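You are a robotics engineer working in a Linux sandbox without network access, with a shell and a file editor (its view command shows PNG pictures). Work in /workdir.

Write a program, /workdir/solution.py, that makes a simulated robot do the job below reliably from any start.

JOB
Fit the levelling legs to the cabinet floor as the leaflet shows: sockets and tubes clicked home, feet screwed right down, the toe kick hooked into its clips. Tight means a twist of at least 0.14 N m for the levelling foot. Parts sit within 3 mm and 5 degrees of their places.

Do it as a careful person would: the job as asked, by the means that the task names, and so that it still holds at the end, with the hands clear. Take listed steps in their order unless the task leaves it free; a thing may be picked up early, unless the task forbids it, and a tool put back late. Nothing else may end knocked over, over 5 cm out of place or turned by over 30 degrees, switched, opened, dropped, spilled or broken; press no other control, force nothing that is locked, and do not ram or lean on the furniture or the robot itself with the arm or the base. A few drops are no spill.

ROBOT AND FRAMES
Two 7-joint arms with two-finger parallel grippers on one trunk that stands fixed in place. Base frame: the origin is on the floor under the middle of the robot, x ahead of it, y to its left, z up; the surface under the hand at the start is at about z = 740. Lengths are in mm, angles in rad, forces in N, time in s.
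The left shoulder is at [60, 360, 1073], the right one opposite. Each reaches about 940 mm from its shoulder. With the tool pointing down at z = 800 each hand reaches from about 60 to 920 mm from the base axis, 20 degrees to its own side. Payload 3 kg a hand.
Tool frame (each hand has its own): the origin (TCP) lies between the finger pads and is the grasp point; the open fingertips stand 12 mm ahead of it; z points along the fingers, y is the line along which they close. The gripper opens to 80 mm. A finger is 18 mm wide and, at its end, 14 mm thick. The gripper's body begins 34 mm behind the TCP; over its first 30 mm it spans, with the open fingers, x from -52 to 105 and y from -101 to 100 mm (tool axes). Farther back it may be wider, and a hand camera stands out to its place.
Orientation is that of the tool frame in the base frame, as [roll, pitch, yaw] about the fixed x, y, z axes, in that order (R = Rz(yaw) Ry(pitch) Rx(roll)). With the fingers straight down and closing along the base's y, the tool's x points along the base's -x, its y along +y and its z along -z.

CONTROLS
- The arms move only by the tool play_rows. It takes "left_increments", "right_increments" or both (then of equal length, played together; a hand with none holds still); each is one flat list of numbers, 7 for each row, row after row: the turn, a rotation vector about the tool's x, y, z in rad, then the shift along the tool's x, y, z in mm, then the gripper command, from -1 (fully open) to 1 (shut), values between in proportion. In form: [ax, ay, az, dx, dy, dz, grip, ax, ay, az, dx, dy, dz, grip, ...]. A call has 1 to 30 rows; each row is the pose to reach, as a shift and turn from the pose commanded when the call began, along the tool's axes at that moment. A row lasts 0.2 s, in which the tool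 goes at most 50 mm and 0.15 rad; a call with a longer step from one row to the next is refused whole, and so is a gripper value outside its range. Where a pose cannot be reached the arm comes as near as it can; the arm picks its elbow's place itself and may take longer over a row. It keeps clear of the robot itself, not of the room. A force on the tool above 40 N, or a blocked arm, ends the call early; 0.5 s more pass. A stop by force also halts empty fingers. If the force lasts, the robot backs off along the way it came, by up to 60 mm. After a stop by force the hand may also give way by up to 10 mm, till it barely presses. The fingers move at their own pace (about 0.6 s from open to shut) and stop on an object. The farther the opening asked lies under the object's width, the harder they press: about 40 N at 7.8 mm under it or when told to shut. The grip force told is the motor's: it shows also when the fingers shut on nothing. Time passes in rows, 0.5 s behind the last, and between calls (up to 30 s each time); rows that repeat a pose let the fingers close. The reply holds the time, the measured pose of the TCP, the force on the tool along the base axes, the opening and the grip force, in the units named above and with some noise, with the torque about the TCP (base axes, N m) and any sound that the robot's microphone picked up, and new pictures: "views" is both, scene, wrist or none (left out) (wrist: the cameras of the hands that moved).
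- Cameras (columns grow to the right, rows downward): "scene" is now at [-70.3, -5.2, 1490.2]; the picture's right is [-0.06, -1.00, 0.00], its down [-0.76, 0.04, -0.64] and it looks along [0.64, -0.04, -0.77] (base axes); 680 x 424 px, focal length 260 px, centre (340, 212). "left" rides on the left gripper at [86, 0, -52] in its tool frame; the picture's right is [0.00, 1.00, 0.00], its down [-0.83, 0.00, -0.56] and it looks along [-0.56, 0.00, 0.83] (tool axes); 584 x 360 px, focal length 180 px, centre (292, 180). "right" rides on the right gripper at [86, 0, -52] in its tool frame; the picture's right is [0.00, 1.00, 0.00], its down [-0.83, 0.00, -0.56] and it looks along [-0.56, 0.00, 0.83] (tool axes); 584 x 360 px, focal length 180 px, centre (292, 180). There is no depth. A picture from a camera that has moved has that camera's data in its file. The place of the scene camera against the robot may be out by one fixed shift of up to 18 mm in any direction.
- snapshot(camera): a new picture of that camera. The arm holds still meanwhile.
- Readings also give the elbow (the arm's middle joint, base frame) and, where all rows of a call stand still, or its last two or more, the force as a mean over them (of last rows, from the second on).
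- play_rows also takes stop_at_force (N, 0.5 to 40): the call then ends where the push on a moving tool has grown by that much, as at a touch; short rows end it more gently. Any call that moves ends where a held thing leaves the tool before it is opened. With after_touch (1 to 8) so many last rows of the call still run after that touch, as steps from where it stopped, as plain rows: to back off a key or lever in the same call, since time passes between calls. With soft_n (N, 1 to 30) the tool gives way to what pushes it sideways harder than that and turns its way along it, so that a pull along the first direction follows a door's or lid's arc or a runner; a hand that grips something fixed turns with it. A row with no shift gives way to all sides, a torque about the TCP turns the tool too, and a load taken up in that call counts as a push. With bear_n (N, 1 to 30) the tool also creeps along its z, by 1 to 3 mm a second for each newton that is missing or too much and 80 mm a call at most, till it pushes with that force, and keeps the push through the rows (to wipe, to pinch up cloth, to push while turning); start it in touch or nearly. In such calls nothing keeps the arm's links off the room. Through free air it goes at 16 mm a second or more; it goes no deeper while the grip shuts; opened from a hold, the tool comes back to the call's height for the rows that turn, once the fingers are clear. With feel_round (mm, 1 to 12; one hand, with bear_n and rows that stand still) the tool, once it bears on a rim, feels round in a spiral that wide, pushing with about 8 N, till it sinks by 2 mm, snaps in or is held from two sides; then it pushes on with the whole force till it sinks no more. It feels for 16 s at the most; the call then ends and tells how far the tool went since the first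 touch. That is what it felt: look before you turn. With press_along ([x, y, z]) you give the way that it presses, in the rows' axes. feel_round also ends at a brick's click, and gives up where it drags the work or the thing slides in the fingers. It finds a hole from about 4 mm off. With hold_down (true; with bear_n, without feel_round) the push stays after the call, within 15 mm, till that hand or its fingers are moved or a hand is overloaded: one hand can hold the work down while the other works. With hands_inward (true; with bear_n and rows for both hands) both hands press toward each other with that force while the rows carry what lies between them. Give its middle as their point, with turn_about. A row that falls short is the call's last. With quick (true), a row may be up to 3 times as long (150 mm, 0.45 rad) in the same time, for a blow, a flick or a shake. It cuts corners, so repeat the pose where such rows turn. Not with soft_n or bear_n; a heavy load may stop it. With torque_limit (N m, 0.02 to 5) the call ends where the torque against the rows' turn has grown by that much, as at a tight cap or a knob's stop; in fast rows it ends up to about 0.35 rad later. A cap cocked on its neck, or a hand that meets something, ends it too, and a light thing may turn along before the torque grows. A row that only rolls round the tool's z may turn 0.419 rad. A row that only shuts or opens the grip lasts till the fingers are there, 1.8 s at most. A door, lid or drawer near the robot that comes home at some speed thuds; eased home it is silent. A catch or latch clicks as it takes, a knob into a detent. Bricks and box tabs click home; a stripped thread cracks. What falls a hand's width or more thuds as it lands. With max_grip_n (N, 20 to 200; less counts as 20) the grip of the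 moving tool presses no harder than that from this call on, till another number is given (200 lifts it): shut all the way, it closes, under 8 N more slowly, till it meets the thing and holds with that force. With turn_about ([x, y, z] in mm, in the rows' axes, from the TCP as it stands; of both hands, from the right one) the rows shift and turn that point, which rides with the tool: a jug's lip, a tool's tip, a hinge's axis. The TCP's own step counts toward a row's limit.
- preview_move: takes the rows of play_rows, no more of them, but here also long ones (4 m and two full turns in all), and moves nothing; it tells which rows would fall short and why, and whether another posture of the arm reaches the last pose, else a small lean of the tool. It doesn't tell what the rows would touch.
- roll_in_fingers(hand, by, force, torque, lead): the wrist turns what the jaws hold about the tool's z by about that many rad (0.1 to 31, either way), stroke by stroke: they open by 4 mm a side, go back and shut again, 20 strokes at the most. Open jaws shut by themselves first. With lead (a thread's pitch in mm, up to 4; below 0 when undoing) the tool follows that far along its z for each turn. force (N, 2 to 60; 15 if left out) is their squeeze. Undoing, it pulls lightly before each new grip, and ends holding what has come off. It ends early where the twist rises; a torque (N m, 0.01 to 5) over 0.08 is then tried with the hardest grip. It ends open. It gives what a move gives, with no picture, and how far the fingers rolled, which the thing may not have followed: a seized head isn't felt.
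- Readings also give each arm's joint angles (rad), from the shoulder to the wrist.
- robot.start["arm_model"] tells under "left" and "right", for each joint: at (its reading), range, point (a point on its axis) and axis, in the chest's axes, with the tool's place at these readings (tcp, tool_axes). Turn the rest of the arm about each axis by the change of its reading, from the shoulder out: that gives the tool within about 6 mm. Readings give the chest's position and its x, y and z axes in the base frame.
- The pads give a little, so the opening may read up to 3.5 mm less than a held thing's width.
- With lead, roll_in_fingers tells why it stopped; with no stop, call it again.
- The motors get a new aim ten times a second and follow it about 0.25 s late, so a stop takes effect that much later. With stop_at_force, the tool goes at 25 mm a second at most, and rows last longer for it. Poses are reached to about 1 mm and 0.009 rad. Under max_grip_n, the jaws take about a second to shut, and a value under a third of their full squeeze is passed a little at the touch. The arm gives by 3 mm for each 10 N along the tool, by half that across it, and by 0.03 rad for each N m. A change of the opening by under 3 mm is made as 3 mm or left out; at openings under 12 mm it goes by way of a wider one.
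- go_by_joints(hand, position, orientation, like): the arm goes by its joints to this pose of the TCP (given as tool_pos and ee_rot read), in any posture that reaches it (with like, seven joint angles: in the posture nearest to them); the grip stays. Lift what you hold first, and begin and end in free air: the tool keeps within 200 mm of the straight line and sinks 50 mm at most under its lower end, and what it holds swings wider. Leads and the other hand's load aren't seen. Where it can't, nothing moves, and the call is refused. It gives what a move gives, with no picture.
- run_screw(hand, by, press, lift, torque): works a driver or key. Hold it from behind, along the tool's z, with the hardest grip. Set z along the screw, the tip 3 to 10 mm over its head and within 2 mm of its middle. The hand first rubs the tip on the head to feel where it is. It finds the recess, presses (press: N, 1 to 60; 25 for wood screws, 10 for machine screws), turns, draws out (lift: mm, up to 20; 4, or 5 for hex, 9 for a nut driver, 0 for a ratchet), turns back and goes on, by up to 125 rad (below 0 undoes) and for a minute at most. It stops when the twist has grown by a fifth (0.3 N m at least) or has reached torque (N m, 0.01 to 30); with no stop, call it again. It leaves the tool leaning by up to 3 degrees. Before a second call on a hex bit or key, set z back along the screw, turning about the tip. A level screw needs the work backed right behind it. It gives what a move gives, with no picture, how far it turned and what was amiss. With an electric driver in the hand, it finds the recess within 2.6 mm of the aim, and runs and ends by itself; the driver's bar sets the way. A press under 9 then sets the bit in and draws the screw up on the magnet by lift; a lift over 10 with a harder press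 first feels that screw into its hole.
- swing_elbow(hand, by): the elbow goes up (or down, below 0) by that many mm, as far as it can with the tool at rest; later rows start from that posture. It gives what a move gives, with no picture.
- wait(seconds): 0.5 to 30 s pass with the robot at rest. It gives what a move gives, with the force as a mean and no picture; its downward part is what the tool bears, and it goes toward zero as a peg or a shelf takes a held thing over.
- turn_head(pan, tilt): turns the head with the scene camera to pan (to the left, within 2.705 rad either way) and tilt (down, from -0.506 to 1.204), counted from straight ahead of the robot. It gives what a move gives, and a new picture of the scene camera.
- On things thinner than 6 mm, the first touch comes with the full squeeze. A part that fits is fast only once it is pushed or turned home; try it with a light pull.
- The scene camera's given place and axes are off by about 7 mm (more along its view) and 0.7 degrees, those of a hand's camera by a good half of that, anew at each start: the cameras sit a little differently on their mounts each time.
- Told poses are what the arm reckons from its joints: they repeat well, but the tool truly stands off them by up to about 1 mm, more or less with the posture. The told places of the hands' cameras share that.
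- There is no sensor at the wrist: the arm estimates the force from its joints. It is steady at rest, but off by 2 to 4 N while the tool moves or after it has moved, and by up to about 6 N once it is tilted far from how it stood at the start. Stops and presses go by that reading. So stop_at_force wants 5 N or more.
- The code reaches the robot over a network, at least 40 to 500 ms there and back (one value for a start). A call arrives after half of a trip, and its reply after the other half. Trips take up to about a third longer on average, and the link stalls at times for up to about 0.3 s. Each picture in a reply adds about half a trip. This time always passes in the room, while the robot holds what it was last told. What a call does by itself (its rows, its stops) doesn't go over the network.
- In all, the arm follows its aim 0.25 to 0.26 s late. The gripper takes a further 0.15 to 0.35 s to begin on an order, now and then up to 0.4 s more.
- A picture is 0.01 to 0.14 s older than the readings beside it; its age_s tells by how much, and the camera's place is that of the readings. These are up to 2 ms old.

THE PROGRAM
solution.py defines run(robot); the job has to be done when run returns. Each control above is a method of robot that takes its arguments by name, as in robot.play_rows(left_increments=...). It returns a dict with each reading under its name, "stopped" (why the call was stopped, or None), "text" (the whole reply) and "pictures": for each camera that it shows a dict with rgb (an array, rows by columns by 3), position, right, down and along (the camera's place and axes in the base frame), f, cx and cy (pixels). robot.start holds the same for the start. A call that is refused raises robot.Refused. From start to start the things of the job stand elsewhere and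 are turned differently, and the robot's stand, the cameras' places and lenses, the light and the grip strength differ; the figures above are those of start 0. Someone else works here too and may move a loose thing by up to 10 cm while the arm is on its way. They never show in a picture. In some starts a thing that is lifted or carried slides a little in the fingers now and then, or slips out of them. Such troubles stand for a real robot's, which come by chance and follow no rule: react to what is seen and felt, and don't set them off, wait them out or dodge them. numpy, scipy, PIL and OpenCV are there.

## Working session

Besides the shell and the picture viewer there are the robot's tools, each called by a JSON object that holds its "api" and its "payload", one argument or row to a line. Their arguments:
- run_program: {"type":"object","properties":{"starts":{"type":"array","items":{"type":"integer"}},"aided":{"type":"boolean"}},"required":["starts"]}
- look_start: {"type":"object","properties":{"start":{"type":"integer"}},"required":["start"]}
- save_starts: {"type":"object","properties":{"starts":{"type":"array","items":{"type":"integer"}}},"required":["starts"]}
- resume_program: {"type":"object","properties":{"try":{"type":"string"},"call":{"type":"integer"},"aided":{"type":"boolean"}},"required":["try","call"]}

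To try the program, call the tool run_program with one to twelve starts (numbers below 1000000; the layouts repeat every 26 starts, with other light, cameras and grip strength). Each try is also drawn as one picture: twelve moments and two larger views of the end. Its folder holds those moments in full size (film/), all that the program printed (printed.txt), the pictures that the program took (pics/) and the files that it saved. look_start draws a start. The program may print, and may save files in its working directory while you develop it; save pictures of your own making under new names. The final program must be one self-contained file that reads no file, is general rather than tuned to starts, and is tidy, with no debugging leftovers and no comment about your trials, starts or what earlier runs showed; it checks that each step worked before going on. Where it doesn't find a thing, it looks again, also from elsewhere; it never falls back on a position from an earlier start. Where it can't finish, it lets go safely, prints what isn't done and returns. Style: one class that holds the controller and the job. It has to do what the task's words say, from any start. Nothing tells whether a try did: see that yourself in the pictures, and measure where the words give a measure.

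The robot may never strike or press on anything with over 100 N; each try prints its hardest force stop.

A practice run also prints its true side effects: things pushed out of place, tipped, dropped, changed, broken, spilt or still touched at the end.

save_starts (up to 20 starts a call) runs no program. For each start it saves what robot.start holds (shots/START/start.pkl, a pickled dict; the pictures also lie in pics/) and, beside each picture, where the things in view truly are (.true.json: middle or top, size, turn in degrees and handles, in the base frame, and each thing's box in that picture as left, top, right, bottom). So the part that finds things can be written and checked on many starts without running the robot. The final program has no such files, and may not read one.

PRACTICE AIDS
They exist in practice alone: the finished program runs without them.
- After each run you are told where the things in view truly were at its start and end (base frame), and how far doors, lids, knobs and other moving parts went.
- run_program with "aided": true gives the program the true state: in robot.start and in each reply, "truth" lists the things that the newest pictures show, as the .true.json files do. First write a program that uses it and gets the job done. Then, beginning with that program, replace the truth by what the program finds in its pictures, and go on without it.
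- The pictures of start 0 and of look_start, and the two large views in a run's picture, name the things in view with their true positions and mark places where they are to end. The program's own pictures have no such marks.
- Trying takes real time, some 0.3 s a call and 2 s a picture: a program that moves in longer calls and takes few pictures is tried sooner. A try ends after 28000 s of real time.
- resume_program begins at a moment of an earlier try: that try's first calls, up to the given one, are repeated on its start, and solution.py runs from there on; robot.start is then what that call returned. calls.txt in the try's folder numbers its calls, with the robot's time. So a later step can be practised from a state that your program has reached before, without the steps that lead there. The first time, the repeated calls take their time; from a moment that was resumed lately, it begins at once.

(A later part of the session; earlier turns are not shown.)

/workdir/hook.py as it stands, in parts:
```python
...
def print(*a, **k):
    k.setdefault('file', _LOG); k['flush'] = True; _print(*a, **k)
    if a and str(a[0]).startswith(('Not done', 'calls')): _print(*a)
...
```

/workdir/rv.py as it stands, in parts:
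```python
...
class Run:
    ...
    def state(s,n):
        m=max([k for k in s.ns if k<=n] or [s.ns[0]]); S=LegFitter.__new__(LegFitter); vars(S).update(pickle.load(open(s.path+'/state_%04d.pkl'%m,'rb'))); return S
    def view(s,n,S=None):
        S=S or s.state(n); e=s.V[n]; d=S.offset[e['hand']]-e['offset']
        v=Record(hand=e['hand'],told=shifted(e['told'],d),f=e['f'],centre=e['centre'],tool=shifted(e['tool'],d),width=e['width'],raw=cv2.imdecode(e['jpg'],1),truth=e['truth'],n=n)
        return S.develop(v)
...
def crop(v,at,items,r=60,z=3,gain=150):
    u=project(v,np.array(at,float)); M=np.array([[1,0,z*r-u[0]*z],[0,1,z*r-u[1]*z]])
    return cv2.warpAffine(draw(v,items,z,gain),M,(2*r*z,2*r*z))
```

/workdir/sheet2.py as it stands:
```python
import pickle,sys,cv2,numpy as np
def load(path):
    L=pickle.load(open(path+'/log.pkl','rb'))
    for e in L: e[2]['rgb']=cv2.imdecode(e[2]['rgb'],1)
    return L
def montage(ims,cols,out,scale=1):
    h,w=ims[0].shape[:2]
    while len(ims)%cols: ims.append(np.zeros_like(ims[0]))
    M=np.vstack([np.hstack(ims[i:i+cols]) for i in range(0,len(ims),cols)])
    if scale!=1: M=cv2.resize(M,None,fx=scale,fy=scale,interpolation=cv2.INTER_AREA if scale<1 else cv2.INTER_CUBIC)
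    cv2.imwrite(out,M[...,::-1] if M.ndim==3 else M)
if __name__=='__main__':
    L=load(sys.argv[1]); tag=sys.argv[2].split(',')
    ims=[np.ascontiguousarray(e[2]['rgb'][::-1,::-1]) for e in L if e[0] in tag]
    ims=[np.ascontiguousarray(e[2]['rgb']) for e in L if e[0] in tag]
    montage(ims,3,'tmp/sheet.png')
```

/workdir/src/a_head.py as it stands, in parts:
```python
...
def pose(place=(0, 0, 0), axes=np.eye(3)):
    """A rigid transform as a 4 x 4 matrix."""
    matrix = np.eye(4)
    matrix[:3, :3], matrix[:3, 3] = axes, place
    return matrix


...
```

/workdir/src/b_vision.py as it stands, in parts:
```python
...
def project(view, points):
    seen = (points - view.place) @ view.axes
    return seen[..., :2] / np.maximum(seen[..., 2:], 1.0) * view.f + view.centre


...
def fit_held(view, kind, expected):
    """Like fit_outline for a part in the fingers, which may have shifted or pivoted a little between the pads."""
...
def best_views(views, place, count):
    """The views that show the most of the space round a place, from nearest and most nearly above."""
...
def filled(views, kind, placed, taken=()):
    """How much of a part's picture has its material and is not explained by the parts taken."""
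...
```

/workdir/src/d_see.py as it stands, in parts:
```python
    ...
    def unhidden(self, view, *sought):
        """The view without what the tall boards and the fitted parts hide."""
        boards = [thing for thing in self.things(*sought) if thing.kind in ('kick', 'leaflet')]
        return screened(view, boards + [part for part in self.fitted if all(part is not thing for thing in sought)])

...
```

```bash
cd /workdir; sed -n 291,530p src/e_job*; cat hook.py; cat an.py; cat lg.py; cat build.sh
```

```text
        self.check_hold(hand)

    def sink(self, hand):
        """Let the held part down under a light push till it goes no farther."""
        for _ in range(8):
            before = self.height(hand)
            self.bear(hand, 8, 10)
            deep = self.height(hand) < SHAPES[self.held[hand].part.kind].rest + 2
            if before - self.height(hand) < 1 or (deep and self.state[hand + '_ft_force'][2] > 6):
                return

    def slide_in(self, hand, seat):
        """Slide the held part lightly into a seat, given as a pose at its foot; false if it will not go."""
        load = self.held[hand]
        load.seat, load.snaps, shape = seat, self.snaps, SHAPES[load.part.kind]
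        above = shifted(seat, (shape.entry + 6) * UP) @ np.linalg.inv(load.within)
        for aside in (0, 4, -4):
            if self.reach(hand, shifted(above, aside * np.cross(above[:3, 1], UP))):
                self.sink(hand)
            elif self.snaps == load.snaps:
                return False
            if self.height(hand) > shape.entry - 6 and self.snaps == load.snaps:
                self.bear(hand, 10, 8, feel_round=4)
                self.sink(hand)
            if self.height(hand) < shape.rest + 5.5 or self.snaps > load.snaps:
                return True
            self.unload(hand)
            self.draw_up(hand, above[2, 3] - self.measured(hand)[2, 3])
        return False

    def fit(self, hand):
        """Fit the held part to a leg, or else set it down for another try."""
        load = self.held[hand]
        kind = load.part.kind
        finish = {'clip': self.leave, 'foot': self.screw_down}.get(kind, self.click_home)
        for _ in range(2):
            fit = self.best_fit(hand, kind, load.within)
            view = fit and self.carry(hand, fit.angles) and self.look_in_hand(hand)
            if not view or tilt(load.part.pose) > 20:
                break
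            self.track_panel(view, load.part)
            load.leg = fit.leg
            if self.slide_in(hand, self.seat(fit.leg, 0, fit.yaw)) and finish(hand):
                self.fitted.append(thing_at(kind, self.seat(fit.leg, SHAPES[kind].home), fit.leg))
                return
            if self.held[hand] is None:
                raise Lost
            self.rise(hand)
        self.put_aside(hand)

    def click_home(self, hand):
        """Push the held part harder and harder till it is heard to snap in."""
        load = self.held[hand]
        for force in (16, 22, 27, 30, 30):
            self.bear(hand, force, 8)
            if self.snaps > load.snaps:
                return self.leave(hand)
        self.unload(hand)
        self.draw_up(hand, 25)
        load.part.vote = 0.0
        return False

    def leave(self, hand):
        self.unload(hand)
        self.let_go(hand)
        return True

    def screw_down(self, hand):
        """Turn the foot in from the middle of its tube till it is tight."""
        self.unload(hand)
        load, self.held[hand] = self.held[hand], None
        self.set_opening(hand, load.width + 14)
        axes = tool_axes(heading(-self.measured(hand)[:3, 0]))
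        self.reach(hand, pose(self.seat(load.leg, SHAPES['foot'].rest + 13)[:3, 3], axes))
        rolled, tight = 0.0, False
        while rolled < 45 and not tight:
            self.state = self.robot.roll_in_fingers(hand=hand, by=22, lead=2.5, torque=TIGHT)
            rolled += max(self.state['fingers rolled'], 1)
            tight = 'torque' in (self.state['stopped'] or '')
        self.opening[hand] = 80.0
        self.withdraw(hand)
        return tight

    def skew_of(self, clip):
        """Look at a fitted clip and give the angle by which its pocket is off the front."""
        hand = 'left' if clip.pose[1, 3] > self.panel.pose[1, 3] else 'right'
        views = [self.look_over(hand, apply(clip.pose, POCKET), yaw, pitch, 200) for yaw, pitch in ((0, 0), (0.5, 0.2))]
        views = [screened(view, [part for part in self.fitted if part.kind == 'foot']) for view in views if view]
        starts = [self.seat(clip.leg, SHAPES['clip'].home, np.pi + skew) for skew in np.arange(-3, 4) * 0.25]
        clip.pose, share = max((fit_outline(views, 'clip', start, [0.3] * 3 + [0.002, 0.002, 0.3], (5, 3, 2, 2))
                                for start in starts), key=lambda entry: entry[1])
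        if share < 0.25:
            raise Unfinished('a clip does not show on its tube')
        return heading(self.panel.pose[:3, :3].T @ -clip.pose[:3, 0])

    def nudge(self, tools, opening, width, by=0.0):
        """Close the fingers on a fitted part at the easiest of some tool poses, shift it and let go."""
        ways = [(hand, tool, *self.postures(hand, tool[None], hand_points(opening))) for hand in HANDS for tool in tools]
        hand, tool, angles, strain = min(ways, key=lambda way: way[3][0])
        if np.isfinite(strain[0]) and self.travel(hand, angles[0]):
            self.set_opening(hand, opening)
            if self.reach(hand, tool @ pose(-BACK_OFF * UP)) and self.reach(hand, tool):
                self.set_opening(hand, width)
                self.glide(hand, shifted(self.measured(hand), by), 1, stop_at_force=15)
                self.set_opening(hand, opening)
            self.withdraw(hand)

    def square_clips(self):
        """Check the fitted clips, and turn a skew pocket to the front by closing the fingers on it."""
        for clip in [part for part in self.fitted if part.kind == 'clip']:
            for _ in range(3):
                if abs(self.skew_of(clip)) < 0.05:
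                    break
                front = self.seat(clip.leg, SHAPES['clip'].home)
                axes = tool_axes(heading(-front[:3, 0]), np.radians(30))
                self.nudge([pose(apply(front, POCKET), axes) @ pose(-5 * UP)], 80, 28)

    def hang_kick(self):
        """Take the toe kick by its top edge and lower its hooks into the clips, or else put it back."""
        if self.kick is None:
            raise Lost
        ends = np.array([self.kick.pose, self.kick_seat(SHAPES['kick'].home)])
        ways = [(hand, hold, *self.postures(hand, ends @ hold, hand_points(40.0))) for hand in HANDS for hold in KICK_HOLDS]
        hand, hold, angles, strain = min(ways, key=lambda way: way[3].max())
        grip = Record(tool=hold, width=12.0, rough=False)
        plan = Record(hand=hand, part=self.kick, tool=self.kick.pose @ hold, grip=grip, opening=40.0, angles=angles[0])
        if not np.isfinite(strain.max()) or not self.pick(plan):
            raise Lost
        for _ in range(3):
            if self.hover(hand, ends[0]):
                self.look_in_hand(hand)
            before = shifted(self.kick_seat(SHAPES['kick'].entry + 6), [-8, 0, 0])
            if (self.hover(hand, before) and self.reach(hand, before @ np.linalg.inv(self.held[hand].within))
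                    and self.slide_in(hand, self.kick_seat(0))):
                self.bear(hand, 16, 8)
                self.kick.pose = ends[1]
                self.fitted.append(self.kick)
                self.leave(hand)
                return
            self.rise(hand)
        self.put_aside(hand)

    def centre_kick(self):
        """Check how the toe kick hangs, and slide it along till it is flush with the panel's sides."""
        for attempt in range(4):
            target = self.kick_seat(70)[:3, 3]
            view = self.look_over('right', target, 0, 0.1 * attempt) or self.look_over('left', target, 0, 0.1 * attempt)
            if view is None:
                continue
            self.track_panel(view)
            home = self.kick_seat(SHAPES['kick'].home)
            placed = best_shift([view], 'kick', home, np.outer(np.arange(-12, 13), home[:3, 0]), 2)[0]
            placed, share = fit_outline([view], 'kick', placed, [3, 1, 1, 0.01, 0.01, 0.01], (5, 4, 3, 2))
            along, *across = (np.linalg.inv(home) @ placed)[:3, 3]
            if share > 0.25 and abs(along) < (1 if attempt < 3 else 2) and np.linalg.norm(across) < 3:
                return
            if share > 0.25:
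                self.nudge(shifted(home, along * home[:3, 0]) @ KICK_HOLDS, 40, 0, -along * home[:3, 0])
        raise Unfinished('the toe kick was not seen to sit right in its clips')

    # ------------------------------------------------------------------------ the job

    def advance(self, kind):
        """Make one pick that brings a part of a kind nearer to being fitted."""
        parts = [part for part in self.loose if part.kind == kind]
        parts = [part for part in parts if part.leg is not None] or parts
        for part in parts if kind == 'tube' else ():
            self.look_into(part)
        plan = self.next_plan(parts)
        if plan is None:
            raise Lost
        if not self.pick(plan):
            plan.part.tries += 1
        elif plan.rest is None:
            self.fit(plan.hand)
        elif not self.set_down(plan.hand, plan.place):
            self.put_aside(plan.hand)

    def fit_all(self, kind, count):
        """Fit every part of a kind, finding the parts anew whenever one is not where it was."""
        for _ in range(4 + 8 * count):
            if len(self.legs_with(kind)) == count:
                return
            try:
                self.hang_kick() if kind == 'kick' else self.advance(kind)
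            except Lost as lost:
                self.free_hands()
                self.survey(*lost.args)
                if self.surveys > MOST_SURVEYS or all(thing.kind != kind for thing in self.loose + self.fixtures):
                    break
        if len(self.legs_with(kind)) < count:
            raise Unfinished(f'{len(self.legs_with(kind))} of {count} {kind} parts are fitted, and none of the later steps')

    def free_hands(self):
        """Set down whatever is still in the fingers, and lift the open hands clear."""
        for hand in [hand for hand in HANDS if hand not in self.parked]:
            self.unload(hand)
            while self.held[hand] and self.width(hand) > 5:
                self.held[hand].width = float(round(self.width(hand)))
                with suppress(Lost):
                    self.put_aside(hand)
            self.held[hand] = None
            self.rise(hand)
            self.set_opening(hand, 80)

    def survey_bench(self):
        for hand in HANDS:
            self.park(hand)
        views = [view for hand in HANDS[::-1] for view in self.calibrate(hand)]
        views = [self.develop(view) for view in views]
        self.find_fixtures(views)
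        self.find_kick(views)
        self.find_parts(views)
        if self.missing():
            self.survey(*views)

    def work(self):
        try:
            self.survey_bench()
            for kind, count in NEEDED.items():
                self.fit_all(kind, count)
                self.square_clips()
            self.fit_all('kick', 1)
            self.centre_kick()
        except (Unfinished, self.robot.Refused) as reason:
            print('Not done:', reason)
            self.free_hands()
        for hand in HANDS:
            self.park(hand)


def run(robot):
    LegFitter(robot).work()


# ======================================================================== development hook
import pickle, time, traceback, base64, zlib
np.set_printoptions(precision=1, suppress=True, linewidth=200)
RESUME = None
_LOG = open('log.txt', 'w'); _print = print
def print(*a, **k):
    k.setdefault('file', _LOG); k['flush'] = True; _print(*a, **k)
    if a and str(a[0]).startswith(('Not done', 'calls')): _print(*a)
class Spy:
    def __init__(s, r):
        s.r = r; s.start = r.start; s.Refused = r.Refused; s.n = 0; s.t = 0; s.h = 'left'; s.truth = None; s.trace = open('trace.txt', 'w')
    def __getattr__(s, name):
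        f = getattr(s.r, name)
        def g(**kw):
            try: rep = f(**kw); s.n += 1
            except s.r.Refused as e:
                print('   REFUSED', s.n, name, str(e)[:200]); raise
            s.t = rep.get('time', s.t)
            if name == 'snapshot': s.truth = rep.get('truth')
            else:
                h = kw.get('hand') or ('left' if 'left_increments' in kw else 'right' if 'right_increments' in kw else getattr(s, 'h', 'left')); s.h = h
                extra = [l for l in rep['text'].split('\n') if l and not l.startswith(('left_', 'right_', 'chest', 'head', 'time', 'left joints', 'right joints', 'stops so'))]
                opt = {k: v for k, v in kw.items() if k in ('bear_n', 'feel_round', 'stop_at_force', 'by', 'torque')}
                inc = kw.get(h + '_increments')
                line = '%d %.0fs %s %s %s %s -> %s F%s w%.1f %s' % (s.n, s.t, name, h[0], opt or '', '%dx%s' % (len(inc) // 7, np.array(inc[-4:])) if inc else '', rep[h + '_tool_pos'], rep[h + '_ft_force'], rep[h + '_width'], extra or '')
                print(line, file=s.trace, flush=True)
                if (rep['stopped'] and (not opt or 'limit' in rep['stopped'])) or any(w in rep['text'] for w in ('thud', 'crack', 'fell short', 'short of')): print('   !!', line[:420])
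            return rep
        return g
VIEWS = []
def _err(S, kind, placed):
    T = [t for t in (S.robot.truth or []) if t['name'].endswith(kind if kind != 'kick' else 'board')]
    if not T: return ''
    c = apply(placed, [10.3, 0, 0]) if kind == 'clip' else apply(placed, [0, 5, 0]) if kind == 'kick' else placed[:3, 3]
    t = min(T, key=lambda t: np.linalg.norm(c - t['centre']))
    e = 'err%s dt%.0f' % (c - t['centre'], tilt(placed) - t['tilt'])
    if kind == 'clip': e += ' dyaw%.0f' % ((np.degrees(heading(placed[:3, 0])) - t['yaw'] + 270) % 360 - 180)
    return e
def _wrap(name, after=None, before=None):
    if not hasattr(LegFitter, name): return
    f = getattr(LegFitter, name)
    def g(S, *a, **k):
        if before: before(S, *a)
        t0 = time.process_time()
        try: r = f(S, *a, **k)
        except Lost:
            print('  [%d] %s LOST' % (S.robot.n, name)); raise
        if after:
            m = after(S, r, *a)
            if m is not None:
                m = '  [%d %.0fs] %s %s' % (S.robot.n, S.robot.t, name.replace('next_', ''), m); print(m, flush=True); print(m, file=S.robot.trace, flush=True)
        return r
    setattr(LegFitter, name, g)
_VF = open('views.pkl', 'wb')
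def _flush():
    while VIEWS: pickle.dump(VIEWS.pop(0), _VF); _VF.flush()
def _keep(S, v, hand):
    _flush()
    VIEWS.append(dict(n=S.robot.n, hand=hand, told=v.told, f=v.f, centre=v.centre, tool=v.tool, width=v.width, offset=S.offset[hand].copy(),
                      jpg=cv2.imencode('.png', v.raw)[1], truth=S.robot.truth))
def _dump(S, *a):
    keep = [(t, t.views) for t in S.things() + [S.kick] if hasattr(t, 'views')]
    for t, _ in keep: t.views = []
    pickle.dump({k: v for k, v in vars(S).items() if k != 'robot'}, open('state_%04d.pkl' % S.robot.n, 'wb'))
    for t, v in keep: t.views = v
def _pl(S, p, *a):
    if p is None: return 'NONE'
    return '%s %s at%s t%d lean%d gap%d cost%.0f -> %s' % (p.hand + ' ROUGH' * p.grip.rough, p.part.kind, p.part.pose[:3, 3].round(), tilt(p.part.pose), 180 - tilt(p.tool), p.gap, p.cost,
        'rest t%d lean%d at%s' % (tilt(p.rest.pose), 180 - tilt(p.place.pose @ p.grip.tool), p.place.pose[:2, 3].round()) if p.rest else 'fit')
_wrap('look', lambda S, v, hand: _keep(S, v, hand))
_wrap('next_plan', _pl, _dump)
_wrap('hang_kick', lambda S, r: str(r), _dump)
_wrap('find_parts', lambda S, r, v: ' '.join('%s%d' % (p.kind[0], tilt(p.pose)) + ('v%.0f' % p.vote if p.kind == 'tube' else '') + ('L%d' % p.leg if p.leg is not None else '') for p in S.loose) + ' fitted%d' % len(S.fitted), _dump)
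_wrap('calibrate', lambda S, r, h: '%s off%s mount%s panel%s' % (h, S.offset[h], S.mount[h] * [1, 1, 1, 1e3, 1e3, 1e3], S.panel.pose[:3, 3]))
_wrap('confirm', lambda S, r, p, v: '%s %s t%d v%.1f %s' % (r, p.kind, tilt(p.pose), getattr(p, 'vote', 0), _err(S, p.kind, p.pose)))
_wrap('undisturbed', lambda S, r, v: None if r else 'False')
_wrap('pick', lambda S, r, p: None if r else 'False')
_wrap('travel', lambda S, r, *a: None if r else 'False')
_wrap('reach', lambda S, r, *a: None if r else 'False')
def _ih(S, r, h):
    L = S.held[h]
    m = getattr(S, '_w0', np.eye(4)); d = apart(m, L.within)
    VIEWS[-1].update(kind=L.part.kind, nominal=m, found=L.within)
    if r is None: return 'None w%.1f' % S.state[h + '_width']
    return 'moved%s %.1fdeg w%.1f %s' % (L.within[:3, 3] - m[:3, 3], d[1], S.state[h + '_width'], _err(S, L.part.kind, L.part.pose))
_wrap('look_in_hand', _ih, lambda S, h: setattr(S, '_w0', S.held[h].within))
_wrap('slide_in', lambda S, r, h, f: '%s h%.1f off%s' % (r, S.height(h), (S.measured(h) @ S.held[h].within)[:2, 3] - f[:2, 3]))
_wrap('skew_of', lambda S, r, c: '%.1fdeg %s' % (np.degrees(r), _err(S, 'clip', c.pose)))
_wrap('set_down', lambda S, r, *a: None if r else 'False')
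_wrap('draw_up', None)
for _n in ('click_home', 'screw_down', 'put_aside', 'free_hands'): _wrap(_n, lambda S, r, *a: str(r))
def run(robot):
    spy = Spy(robot)
    if RESUME:
        S = LegFitter.__new__(LegFitter); vars(S).update(pickle.loads(zlib.decompress(base64.b64decode(RESUME[1])))); S.robot = spy; spy.n = RESUME[0]; vars(S).setdefault('doubted', []); [vars(t).setdefault('leg', None) for t in S.things()]
        LegFitter.survey_bench = lambda S: None
    else: S = LegFitter(spy)
    try: S.work()
    except Exception: traceback.print_exc(file=_LOG); _print(traceback.format_exc()[-400:])
    _dump(S); _flush()
    print('calls', spy.n, 'rss', __import__('resource').getrusage(0).ru_maxrss // 1024, 'time %.0f' % spy.t, 'cpu %.0f' % time.process_time())
import sys,re,glob,os
# an.py batchprefix : anomalies only
for d in sorted(glob.glob('runs/%s*'%sys.argv[1]),key=lambda d:int(d.split('start')[1])):
    out=[]
    for l in open(d+'/log.txt'):
        bad=re.search(r'False|LOST|None|NONE|!!|REFUSED|ROUGH|Not done|Trace|find_parts|nudge',l) and not re.search(r'free_hands|put_aside None|hang_kick None|pick LOST|find_parts',l)
        m=re.search(r'skew_of (-?[\d.]+)',l)
        if m and abs(float(m.group(1)))>2.8: bad=True
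        m=re.search(r'look_in_hand moved\[(.*?)\] ([\d.]+)deg',l)
        if m and (max(abs(float(x)) for x in m.group(1).split())>4 or float(m.group(2))>5): bad=True
        m=re.search(r'(?:confirm True|look_in_hand).*err\[(.*?)\] dt(-?\d+)',l)
        if m and (sum((float(x)+o)**2 for x,o in zip(m.group(1).split(),(0,0,1.5)))>25 or abs(int(m.group(2)))>6): bad=True
        if bad:
            l=re.sub(r' \d+s\]',']',l.strip()); out.append(re.sub(r'\s+',' ',l).replace('[ ','[')[:int(os.environ.get('W',140))])
    print('==',d[5:],'surveys',open(d+'/log.txt').read().count('find_parts')); N=int(os.environ.get('N',14))
    for l in out[:N]: print('  ',l)
    if len(out)>N: print('   ...',len(out))
import sys,re
# lg.py run [from [to]] : log without routine successes
d=sys.argv[1]; a=int(sys.argv[2]) if len(sys.argv)>2 else 0; b=int(sys.argv[3]) if len(sys.argv)>3 else 99999
n=0
for l in open('runs/%s/log.txt'%d):
    m=re.match(r'\s*(?:\[|!! |REFUSED )(\d+)',l)
    if m: n=int(m.group(1))
    if not a<=n<=b: continue
    if re.search(r'click_home True|slide_in True|screw_down True|calibrate|free_hands|put_aside None',l): continue
    l=re.sub(r' \d+s\]',']',l.strip()); l=re.sub(r'\s+',' ',l).replace('[ ','[')
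    print(l[:int(__import__('os').environ.get('W',170))])
#!/bin/bash
# build.sh [final | dev [state.pkl]]
cd /workdir
cat src/a_head.py src/b_vision.py src/c_motion.py src/d_see.py src/e_job.py > solution.py
if [ "$1" = dev ]; then
  cat hook.py >> solution.py
  if [ -n "$2" ]; then python3 -c "
import sys,base64,zlib,re
p=sys.argv[1]; print('RESUME = (%d, %r)'%(int(re.search(r'state_(\d+)',p).group(1)),base64.b64encode(zlib.compress(open(p,'rb').read())).decode()))" $2 >> solution.py; fi
fi
python3 -m py_compile solution.py && wc -l solution.py
```

```bash
cd /workdir; W=220 python3 lg.py 029_start109 | head -150; cat runs/029_start109/printed.txt | tail; ls runs/029_start109
```

```text
[71] find_parts s0 s29 t92v2 t90v0 f0 s0 c0 f9 c0 f0 t89v2 t90v0 s30 f59 fitted0
[71] plan left socket at[640. 236. 765.] t0 lean0 gap11 cost5 -> fit
[78] confirm True socket t0 v0.0 err[-0.9 1.3 -0.9] dt0
[86] look_in_hand moved[-0.2 0.1 -0.3] 1.2deg w41.2 err[-0.9 0.3 -0.3] dt1
[96] plan left socket at[662. 89. 759.] t29 lean29 gap12 cost5 -> fit
[103] confirm True socket t29 v0.0 err[-0.4 1.6 -1.8] dt-0
[111] look_in_hand moved[0.1 0.1 -0. ] 0.4deg w40.9 err[-0.3 0.6 -1.5] dt1
[121] plan left socket at[864. 256. 759.] t0 lean9 gap12 cost23 -> rest t0 lean9 at[675. -108.]
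[128] confirm True socket t0 v0.0 err[-1. 1.3 -0.5] dt0
[136] look_in_hand moved[0.3 -0. 1.2] 3.2deg w41.2 err[-1.6 1.2 -0.8] dt-2
[143] plan left socket at[675. -108. 778.] t0 lean0 gap12 cost4 -> fit
[150] confirm True socket t0 v0.0 err[-0.9 1.6 -0.2] dt0
[158] look_in_hand moved[0.9 0.1 0.8] 0.7deg w41.2 err[-0. 1.1 -1.3] dt1
[168] plan left socket at[783. 151. 759.] t30 lean0 gap12 cost23 -> rest t0 lean30 at[719. -108.]
[175] confirm False socket t30 v0.0 err[-22.1 55. -0.9] dt30
[175] pick LOST
[221] find_parts s0 t90v0 f0 t90v2 f5 c0 t89v0 c0 t89v2 f0 f58 fitted3
[221] plan left socket at[804. 97. 759.] t0 lean9 gap12 cost22 -> rest t0 lean9 at[675. -108.]
[230] confirm True socket t0 v0.0 err[-1. 1.2 -0.6] dt0
[238] look_in_hand moved[0.3 0. 0.9] 2.8deg w41.2 err[-1.2 1.5 -0.6] dt-1
!! 239 424s play_rows l {'stop_at_force': 12} 10x[7.5 0.3 91.6 1. ] -> [670.7, -105.0, 889.8] F[2.3, -2.8, 1.5] w7.9 ['heard: thud', 'stopped in row 3 (left hand): the held thing left the tool; the commanded pose is now 
[240] reach False
[241] set_down False
[241] set_down LOST
[241] put_aside LOST
[285] find_parts f4 f0 t90v0 t89v2 s30 c0 t89v0 c0 t89v2 f0 f59 fitted3
[285] plan right socket at[675. -92. 777.] t30 lean30 gap12 cost5 -> fit
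[292] confirm True socket t30 v0.0 err[-0.6 1.4 -1.7] dt1
[300] look_in_hand moved[1. 0.1 0.5] 0.2deg w40.9 err[0.1 0.1 -1.9] dt-1
[316] confirm True tube t90 v1.5 err[-1. 1.1 -0.6] dt0
[319] confirm True tube t89 v1.0 err[-1.6 1.1 -1.2] dt-0
[322] confirm True tube t89 v1.7 err[-1.4 1.1 -1.3] dt-0
[322] plan left tube at[481. 234. 754.] t90 lean30 gap10 cost7 -> fit
[329] confirm True tube t90 v1.9 err[-1.1 0.9 -0.5] dt0
[337] look_in_hand moved[-0.5 0. -0.1] 0.6deg w29.4 err[-0.5 0.2 -0.7] dt-1
[345] plan left tube at[513. 314. 754.] t89 lean29 gap12 cost10 -> fit
[352] confirm True tube t89 v1.7 err[-1.5 1. -1.3] dt-0
[360] look_in_hand moved[0.5 -0.2 -0.5] 0.3deg w29.0 err[-1. 0.5 -0.8] dt0
[371] plan right tube at[508. 117. 754.] t89 lean29 gap2 cost19 -> fit
[381] confirm True tube t89 v1.6 err[-0.7 1. -1.3] dt-0
REFUSED 386 go_by_joints it found no way there; nothing moved
[392] look_in_hand moved[0.2 0.1 0.3] 0.3deg w29.4 err[-0.2 2.1 -0.4] dt0
[400] plan left tube at[577. 127. 754.] t89 lean0 gap12 cost45 -> rest t89 lean0 at[630. -108.]
[409] confirm True tube t89 v1.9 err[-0.5 1.6 -1. ] dt-0
[417] look_in_hand moved[0.2 -0. -0.3] 0.6deg w28.7 err[-0.2 0.4 -0.8] dt-1
[422] plan left tube at[630. -108. 772.] t89 lean30 gap3 cost14 -> fit
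[429] confirm True tube t89 v1.9 err[-0.7 1.3 -0.6] dt-1
REFUSED 434 go_by_joints it found no way there; nothing moved
[440] look_in_hand moved[-1. -0. -0.] 0.1deg w29.0 err[-0.3 0.6 -0.3] dt-1
[450] plan right clip at[523. -323. 749.] t0 lean0 gap12 cost4 -> fit
[459] confirm True clip t1 v0.0 err[-0.3 1.6 -0.6] dt1 dyaw-1
[467] look_in_hand moved[-0. 0. 0.5] 1.0deg w37.6 err[-1.3 1. -0.5] dt-0 dyaw-1
[476] plan right clip at[560. -413. 749.] t0 lean0 gap11 cost4 -> fit
[483] confirm True clip t0 v0.0 err[-1. 1. -0.4] dt0 dyaw-0
[491] look_in_hand moved[0.9 0. 0.5] 0.2deg w38.9 err[-0.7 0.5 -0.9] dt0 dyaw-2
[507] skew_of 0.6deg err[-1.5 1.2 -0.6] dt0 dyaw-0
[515] skew_of 1.3deg err[-1. 1.1 -0.7] dt0 dyaw-0
[515] plan right foot at[776. -390. 759.] t0 lean0 gap8 cost4 -> fit
[522] confirm True foot t0 v0.0 err[-0.6 1.9 -1. ] dt0
[530] look_in_hand moved[0.1 0. 0.3] 0.5deg w47.9 err[0. 0.4 -1.6] dt-0
[540] plan right foot at[645. -302. 761.] t4 lean4 gap5 cost7 -> fit
[547] confirm True foot t0 v0.0 err[-0.5 2.4 -0.6] dt-6
[557] look_in_hand moved[0.6 0. 0.7] 0.2deg w47.5 err[0.1 -0.7 -0.8] dt-4
!! 561 1151s play_rows r {'bear_n': 10, 'feel_round': 4} 8x[0. 0. 0. 1.] -> [700.9, -209.5, 860.9] F[1.3, 1.3, 0.1] w47.5 ['the right tool went since the first touch: [1.3, 0.3, -0.4]', 'stopped in row 8 (right hand): th
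[569] plan right foot at[560. -583. 760.] t0 lean20 gap11 cost23 -> rest t0 lean20 at[499. -108.]
[576] confirm True foot t0 v0.0 err[-0.9 1.5 -0.2] dt0
[586] look_in_hand moved[-0.7 0. -0.5] 0.8deg w47.5 err[-0.2 0.5 -0.4] dt1
[591] plan left foot at[499. -108. 777.] t0 lean0 gap12 cost3 -> fit
[600] confirm True foot t1 v0.0 err[-1.1 1.7 -0.6] dt1
!! 606 1328s go_by_joints l -> [566.3, -13.8, 928.9] F[1.6, -1.1, 1.5] w0.0 ['stopped (left hand): the held thing left the tool; the commanded pose is now the measured one']
[651] find_parts f179 f59 fitted12
[651] plan left foot at[844. 232. 760.] t179 lean60 gap12 cost69 -> rest t89 lean30 at[499. -108.]
[659] confirm True foot t179 v0.0 err[-1.1 1.1 -0.3] dt-0
[668] look_in_hand moved[-25.5 0. 15.8] 1.1deg w16.5 err[29.1 0.2 0.3] dt1
!! 674 1443s play_rows l 3x[-37.2 -0.3 -61.3 0.2] -> [432.5, -108.1, 894.4] F[3.1, -2.8, 2.5] w32.3 ['heard: thud']
[674] plan left foot at[499. -108. 782.] t89 lean0 gap12 cost44 -> rest t59 lean30 at[499. -108.]
[678] undisturbed False
[678] pick LOST
[722] find_parts f59 fitted12
[766] find_parts f59 fitted12
[810] find_parts f59 fitted12
[810] plan right ROUGH foot at[719. -482. 756.] t59 lean30 gap6 cost47 -> rest t59 lean30 at[499. -163.]
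[817] confirm True foot t59 v0.0 err[-1. 1.6 -1. ] dt0
[825] look_in_hand moved[-0.2 0. -0.8] 0.5deg w41.6 err[1. -0.3 1.1] dt1
[831] plan right foot at[499. -163. 775.] t59 lean9 gap5 cost30 -> rest t0 lean50 at[499. -163.]
[835] undisturbed False
[835] pick LOST
[880] find_parts fitted12
[924] find_parts f59 fitted12
[968] find_parts f59 fitted12
[968] plan left foot at[499. -162. 769.] t59 lean0 gap4 cost32 -> rest t0 lean59 at[499. -53.]
[975] confirm False foot t59 v0.0 err[-1. -0.6 -6.3] dt0
[975] pick LOST
[1020] find_parts fitted12
[1064] find_parts f59 fitted12
[1107] find_parts f58 fitted12
[1107] plan left foot at[499. -161. 768.] t58 lean1 gap5 cost37 -> rest t0 lean59 at[499. -53.]
[1116] confirm False foot t58 v0.0 err[-0.7 -0.4 -6.9] dt-0
[1116] pick LOST
[1161] find_parts fitted12
[1205] find_parts f58 fitted12
[1248] find_parts f59 fitted12
[1248] plan left foot at[499. -161. 769.] t59 lean0 gap4 cost42 -> rest t0 lean59 at[499. -53.]
[1257] confirm False foot t59 v0.0 err[-0.9 -0.1 -5.9] dt0
[1257] pick LOST
[1303] find_parts fitted12
[1347] find_parts f59 fitted12
[1390] find_parts f59 fitted12
[1390] plan left foot at[499. -161. 770.] t59 lean10 gap12 cost43 -> rest t59 lean10 at[499. -108.]
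[1399] confirm True foot t59 v0.0 err[-0.7 -0.6 -5.2] dt0
[1407] look_in_hand moved[-0.7 -0. -3.8] 1.9deg w47.5 err[1.5 0.4 -1.2] dt2
[1412] plan left foot at[499. -108. 775.] t59 lean9 gap12 cost25 -> rest t0 lean50 at[499. -53.]
[1419] confirm True foot t59 v0.0 err[-0.1 0.8 -0.4] dt0
[1427] look_in_hand moved[0.9 -0.1 1.4] 0.0deg w47.5 err[-0.8 1.6 -1.3] dt-1
[1433] plan left foot at[499. -53. 777.] t0 lean0 gap12 cost3 -> fit
[1440] confirm True foot t0 v0.0 err[-0.6 0.8 -0.6] dt0
[1448] look_in_hand moved[0.2 0. 0.3] 0.9deg w47.5 err[-0.7 0.5 -0.8] dt1
[1459] plan NONE
[1504] find_parts fitted13
[1548] find_parts fitted13
[1592] find_parts fitted13
Not done: 3 of 4 foot parts are fitted, and none of the later steps
calls 1594 rss 365 time 2945 cpu 128
Not done: 3 of 4 foot parts are fitted, and none of the later steps
calls 1594 rss 365 time 2945 cpu 128
calls.txt
film
film.png
log.txt
pics
printed.txt
solution.py
state_0071.pkl
state_0096.pkl
state_0121.pkl
state_0143.pkl
state_0168.pkl
state_0221.pkl
state_0285.pkl
state_0322.pkl
state_0345.pkl
state_0371.pkl
state_0400.pkl
state_0422.pkl
state_0450.pkl
state_0476.pkl
state_0515.pkl
state_0540.pkl
state_0569.pkl
state_0591.pkl
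state_0651.pkl
state_0674.pkl
state_0722.pkl
state_0766.pkl
state_0810.pkl
state_0831.pkl
state_0880.pkl
state_0924.pkl
state_0968.pkl
state_1020.pkl
state_1064.pkl
state_1107.pkl
state_1161.pkl
state_1205.pkl
state_1248.pkl
state_1303.pkl
state_1347.pkl
state_1390.pkl
state_1412.pkl
state_1433.pkl
state_1459.pkl
state_1504.pkl
state_1548.pkl
state_1592.pkl
state_1594.pkl
trace.txt
views.pkl
```

```bash
cd /workdir; cat rv.py; cat pd.py; grep -n "^66[0-9]\|^67[0-9]" runs/029_start109/trace.txt | cut -c1-250
```

```text
import pickle,time,sys,glob,re,os
exec(''.join(open('src/%s.py'%n).read() for n in('a_head','b_vision','c_motion','d_see','e_job')))
from sheet2 import montage
np.set_printoptions(precision=2,suppress=True,linewidth=190)
def views_in(path):
    f=open(path+'/views.pkl','rb'); out=[]
    try:
        while True:
            e=pickle.load(f); out+=e if isinstance(e,list) else [e]
    except (EOFError,pickle.UnpicklingError): return out
class Run:
        s.path=path; s.V={v['n']:v for v in views_in(path)}
        s.ns=sorted(int(re.search(r'state_(\d+)',p).group(1)) for p in glob.glob(path+'/state_*'))
    def state(s,n):
        m=max([k for k in s.ns if k<=n] or [s.ns[0]]); S=LegFitter.__new__(LegFitter); vars(S).update(pickle.load(open(s.path+'/state_%04d.pkl'%m,'rb'))); return S
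    def view(s,n,S=None):
        S=S or s.state(n); e=s.V[n]; d=S.offset[e['hand']]-e['offset']
        v=Record(hand=e['hand'],told=shifted(e['told'],d),f=e['f'],centre=e['centre'],tool=shifted(e['tool'],d),width=e['width'],raw=cv2.imdecode(e['jpg'],1),truth=e['truth'],n=n)
        return S.develop(v)
def draw(v,items,z=1,gain=150):
    im=cv2.resize(np.clip(v.rgb*(gain/127.5),0,255).astype(np.uint8),None,fx=z,fy=z,interpolation=cv2.INTER_CUBIC)
    for i,(k,p) in enumerate(items):
        for u in project(v,outline(v,k,p,3)[0]):
            if abs(u).max()<2000: cv2.circle(im,tuple(np.round((u+.5)*z-.5).astype(int).tolist()),0,[(0,255,0),(255,0,255),(0,200,255)][i%3],-1)
    return im
def crop(v,at,items,r=60,z=3,gain=150):
    u=project(v,np.array(at,float)); M=np.array([[1,0,z*r-u[0]*z],[0,1,z*r-u[1]*z]])
    return cv2.warpAffine(draw(v,items,z,gain),M,(2*r*z,2*r*z))
from rv import *
import cv2
def topview(S,tools=(),z=1.0):
    im=np.full((int(720*z),int(1300*z),3),60,np.uint8)
    f=lambda P:np.round(np.column_stack([(650-P[:,1])*z,(1080-P[:,0])*z])).astype(np.int32)
    col=dict(panel=(150,150,150),jig=(90,60,30),rack=(170,130,80),leaflet=(230,230,230),kick=(200,200,255),holder=(90,60,30),socket=(0,0,0),tube=(30,30,90),clip=(255,140,0),foot=(100,130,200))
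    for t in sorted(S.things(),key=lambda t:t.pose[2,3]):
        for p in placed_pieces(t.kind,t.pose):
            h=cv2.convexHull(f(p)); cv2.fillConvexPoly(im,h,col[t.kind]); cv2.polylines(im,[h],True,(255,255,255),1)
        if t.kind=='tube': cv2.circle(im,tuple(f(apply(t.pose,[[0,0,36]]))[0].tolist()),4,(0,255,0),-1)
    for tool,op in tools:
        for b in finger_blocks(op)+BODY_BLOCKS[:3]: cv2.polylines(im,[cv2.convexHull(f(apply(tool,b)))],True,(255,0,0),1)
    return im
def load(r,n):
    S=LegFitter.__new__(LegFitter); ns=sorted(int(re.search(r'state_(\d+)',p).group(1)) for p in glob.glob('runs/%s/state_*'%r))
    m=max(k for k in ns if k<=n); vars(S).update(pickle.load(open('runs/%s/state_%04d.pkl'%(r,m),'rb'))); return S
if __name__=='__main__':
    ims=[]
    for a in sys.argv[1:]:
        r,n,kind=a.split(':'); S=load(r,int(n)); ims.append(topview(S,z=0.8))
        print('==',a,'failed',len(S.failed_grasps))
        for p in S.loose:
            if p.kind!=kind: continue
            G=S.grasps(p,p.pose,grips(kind)); print(p.pose[:3,3],tilt(p.pose).round(),np.degrees(heading(p.pose[:3,2 if kind!='clip' else 0])).round(),'grasps',len(G),{k:sum(g.grip.picks==k for g in G) for k in range(4)})
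            for h in HANDS:
                if G:
                    st=S.postures(h,np.array([g.tool for g in G]),hand_points(80.0))[1]
                    print('   ',h,{k:(sum(g.grip.picks==k and np.isfinite(s) for g,s in zip(G,st))) for k in range(4)}, st.min().round(1))
            t0=time.time(); print('   plan',S.plan(G) is not None, round(time.time()-t0,1))
    cv2.imwrite('tmp/o.png',np.vstack(ims)[:,:,::-1])
627:660 1412s play_rows l {'stop_at_force': 12} 3x[ 0.4  0.2 22.8  0. ] -> [839.2, 249.8, 784.0] F[1.5, -0.8, 1.8] w39.6 
628:661 1413s play_rows l {'stop_at_force': 9} 4x[-0.5 -0.4 22.   0. ] -> [844.8, 231.5, 772.8] F[1.3, -1.3, 1.2] w39.6 
629:662 1416s play_rows l  5x[0. 0. 0. 1.] -> [844.9, 231.9, 772.9] F[1.2, -1.3, 1.7] w16.5 
630:663 1418s play_rows l {'stop_at_force': 10} 5x[ 21.6  -0.  -12.5   1. ] -> [845.0, 232.2, 797.3] F[2.2, -2.6, 1.3] w16.5 
631:664 1419s play_rows l  5x[100.1  -0.3 -57.8   1. ] -> [844.8, 232.9, 912.3] F[2.2, -2.8, 0.9] w16.5 
632:665 1422s go_by_joints l   -> [654.3, 62.5, 933.5] F[2.5, -1.3, 0.2] w16.5 
633:666 1424s go_by_joints l   -> [463.6, -108.3, 904.0] F[3.4, -3.7, 1.9] w16.5 
634:667 1426s wait l   -> [463.7, -108.3, 904.1] F[3.5, -3.6, 2.2] w16.5 
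636:669 1431s play_rows l {'stop_at_force': 12} 10x[52.5  0.  76.4  1. ] -> [456.7, -107.8, 811.9] F[3.8, -3.5, 3.0] w16.5 
637:670 1436s play_rows l {'stop_at_force': 6} 25x[19.4 -0.3 31.8  1. ] -> [456.2, -109.0, 783.2] F[2.2, -4.4, 4.4] w16.5 ["stopped in row 23 (left hand): the force on the tool changed by as much as was asked; the commanded pose now lies on the row's
638:671 1437s play_rows l  1x[-0.8 -0.  -1.4  1. ] -> [456.3, -108.5, 784.9] F[2.0, -4.7, 2.3] w16.5 
639:672 1440s play_rows l  5x[0.  0.  0.  0.2] -> [456.3, -108.5, 785.0] F[2.1, -4.7, 2.6] w32.3 
640:673 1441s play_rows l  4x[  0.    0.  -45.    0.2] -> [433.1, -108.7, 823.2] F[4.0, -5.0, 1.3] w32.3 
641:674 1443s play_rows l  3x[-37.2  -0.3 -61.3   0.2] -> [432.5, -108.1, 894.4] F[3.1, -2.8, 2.5] w32.3 ['heard: thud']
643:675 1449s go_by_joints l   -> [513.2, -107.7, 891.9] F[1.4, -2.4, 0.9] w32.3 
644:676 1452s play_rows l  5x[ 0.   0.   0.  -0.8] -> [513.1, -108.0, 892.0] F[1.5, -2.4, 0.7] w72.3 
645:677 1453s wait l   -> [513.1, -108.0, 892.0] F[1.5, -2.4, 0.7] w72.3 
647:679 1456s play_rows l  5x[ 0.  0.  0. -1.] -> [513.1, -108.0, 892.0] F[1.3, -2.5, 0.6] w79.9 
```

```bash
cd /workdir; cat > tmp/a.py <<'E'
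from rv import *
R=Run('runs/029_start109'); S=R.state(668); v=R.view(668); e=R.V[668]
nom=v.tool@e['nominal']; fo=v.tool@e['found']
a=crop(v,nom[:3,3],[],100,3); b=crop(v,nom[:3,3],[('foot',nom),('foot',fo)],100,3)
print(fit_held(v,'foot',nom)[1], filled([v],'foot',nom), fit_held(v,'foot',fo)[1], filled([v],'foot',fo))
cv2.imwrite('tmp/o.png',np.hstack([a,b])[:,:,::-1])
E
PYTHONPATH=. python3 tmp/a.py
```

```text
Traceback (most recent call last):
  File "/workdir/tmp/a.py", line 1, in <module>
    from rv import *
  File "/workdir/rv.py", line 2, in <module>
    exec(''.join(open('src/%s.py'%n).read() for n in('a_head','b_vision','c_motion','d_see','e_job')))
    ~~~~^^^^^^^^^^^^^^^^^^^^^^^^^^^^^^^^^^^^^^^^^^^^^^^^^^^^^^^^^^^^^^^^^^^^^^^^^^^^^^^^^^^^^^^^^^^^^^
  File "<string>", line 11, in <module>
ModuleNotFoundError: No module named 'cv2'
```

View /workdir/tmp/o.png

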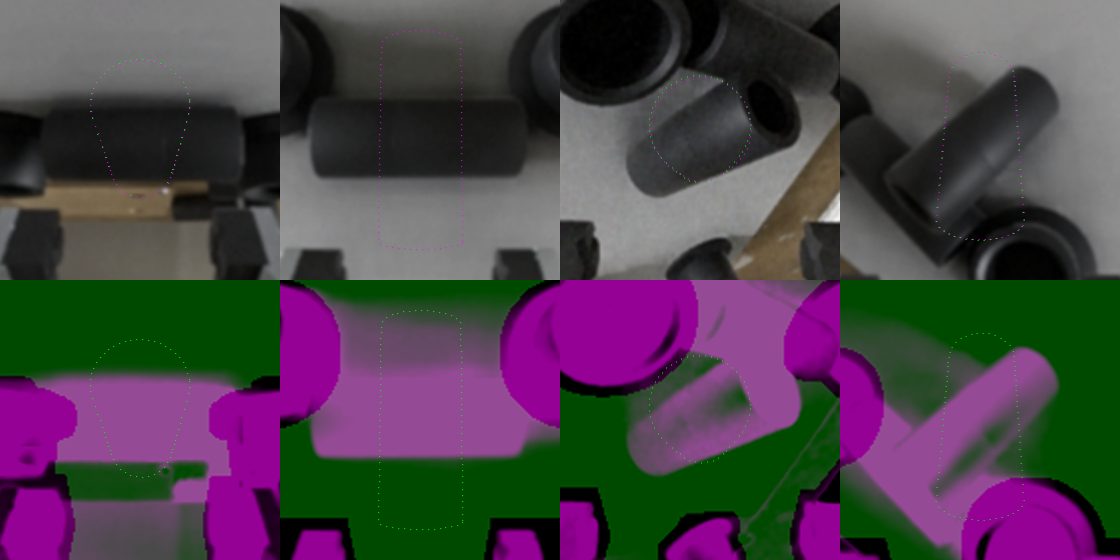

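```bash
cd /workdir; echo $PYTHONPATH; PYTHONPATH=$PYTHONPATH:. python3 tmp/a.py
```

```text
0.4010730367817606 0.7778375444137386 0.5440003921012465 0.9224010358860525
```

View /workdir/tmp/o.png

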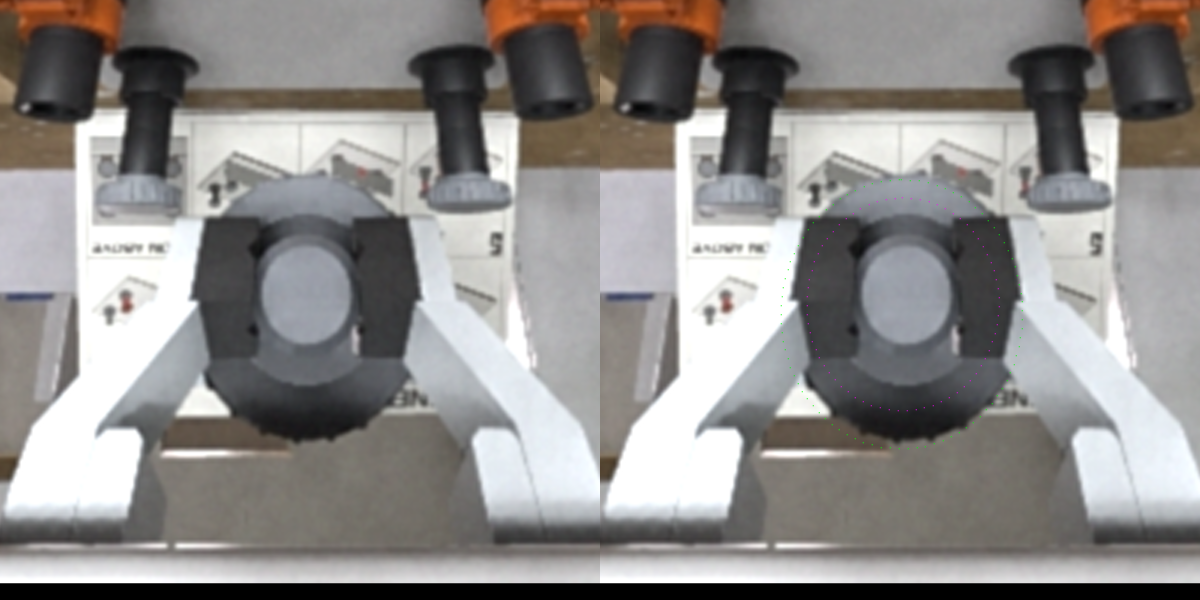

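```bash
cd /workdir; cat > tmp/a.py <<'E'
from rv import *
R=Run('runs/029_start109'); S=R.state(968)
p=S.loose[0]; print(p.pose)
ims=[]
ns=[n for n in R.V if 834<=n<=976]
vs=[R.view(n,S) for n in ns]
b=best_views([S.unhidden(v) for v in vs if v.n<881],p.pose[:3,3],4)+[v for v in vs if v.n>968]
print([v.n for v in b])
for v in b[:6]:
    a=crop(v,p.pose[:3,3],[('foot',p.pose)],40,3)
    u=project(v,p.pose[:3,3]); M=np.array([[3,0,120-u[0]*3],[0,3,120-u[1]*3]],float)
    t=cv2.warpAffine(np.dstack([v.tones['grey'],v.visible//3,v.tones['grey']]),M,(240,240))
    ims.append(np.vstack([a,t]))
print([t for t in b[-1].truth if 'foot' in t['name']])
cv2.imwrite('tmp/o.png',np.hstack(ims)[:,:,::-1])
E
python3 tmp/a.py
```

```text
[[   0.21    0.67    0.71  499.01]
 [  -0.56    0.68   -0.48 -161.58]
 [  -0.8    -0.3     0.52  768.73]
 [   0.      0.      0.      1.  ]]
[865, 839, 835, 848, 972, 975]
[{'name': 'levelling foot', 'centre': [500.0, -161.0, 775.0], 'size': [49.0, 49.0, 40.0], 'yaw': 167.0, 'tilt': 59, 'foot_top_z': [740.0, 810.0]}, {'name': 'levelling foot', 'centre': [83.0, -145.0, 63.0], 'size': [49.0, 49.0, 40.0], 'yaw': 29.0, 'tilt': 59, 'foot_top_z': [27.0, 99.0]}, {'name': 'levelling foot', 'centre': [700.0, -209.0, 834.0], 'size': [49.0, 49.0, 40.0], 'yaw': 55.0, 'tilt': 0, 'foot_top_z': [814.0, 854.0]}, {'name': 'levelling foot', 'centre': [700.0, -9.0, 834.0], 'size': [49.0, 49.0, 40.0], 'yaw': 75.0, 'tilt': 0, 'foot_top_z': [814.0, 854.0]}]
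```

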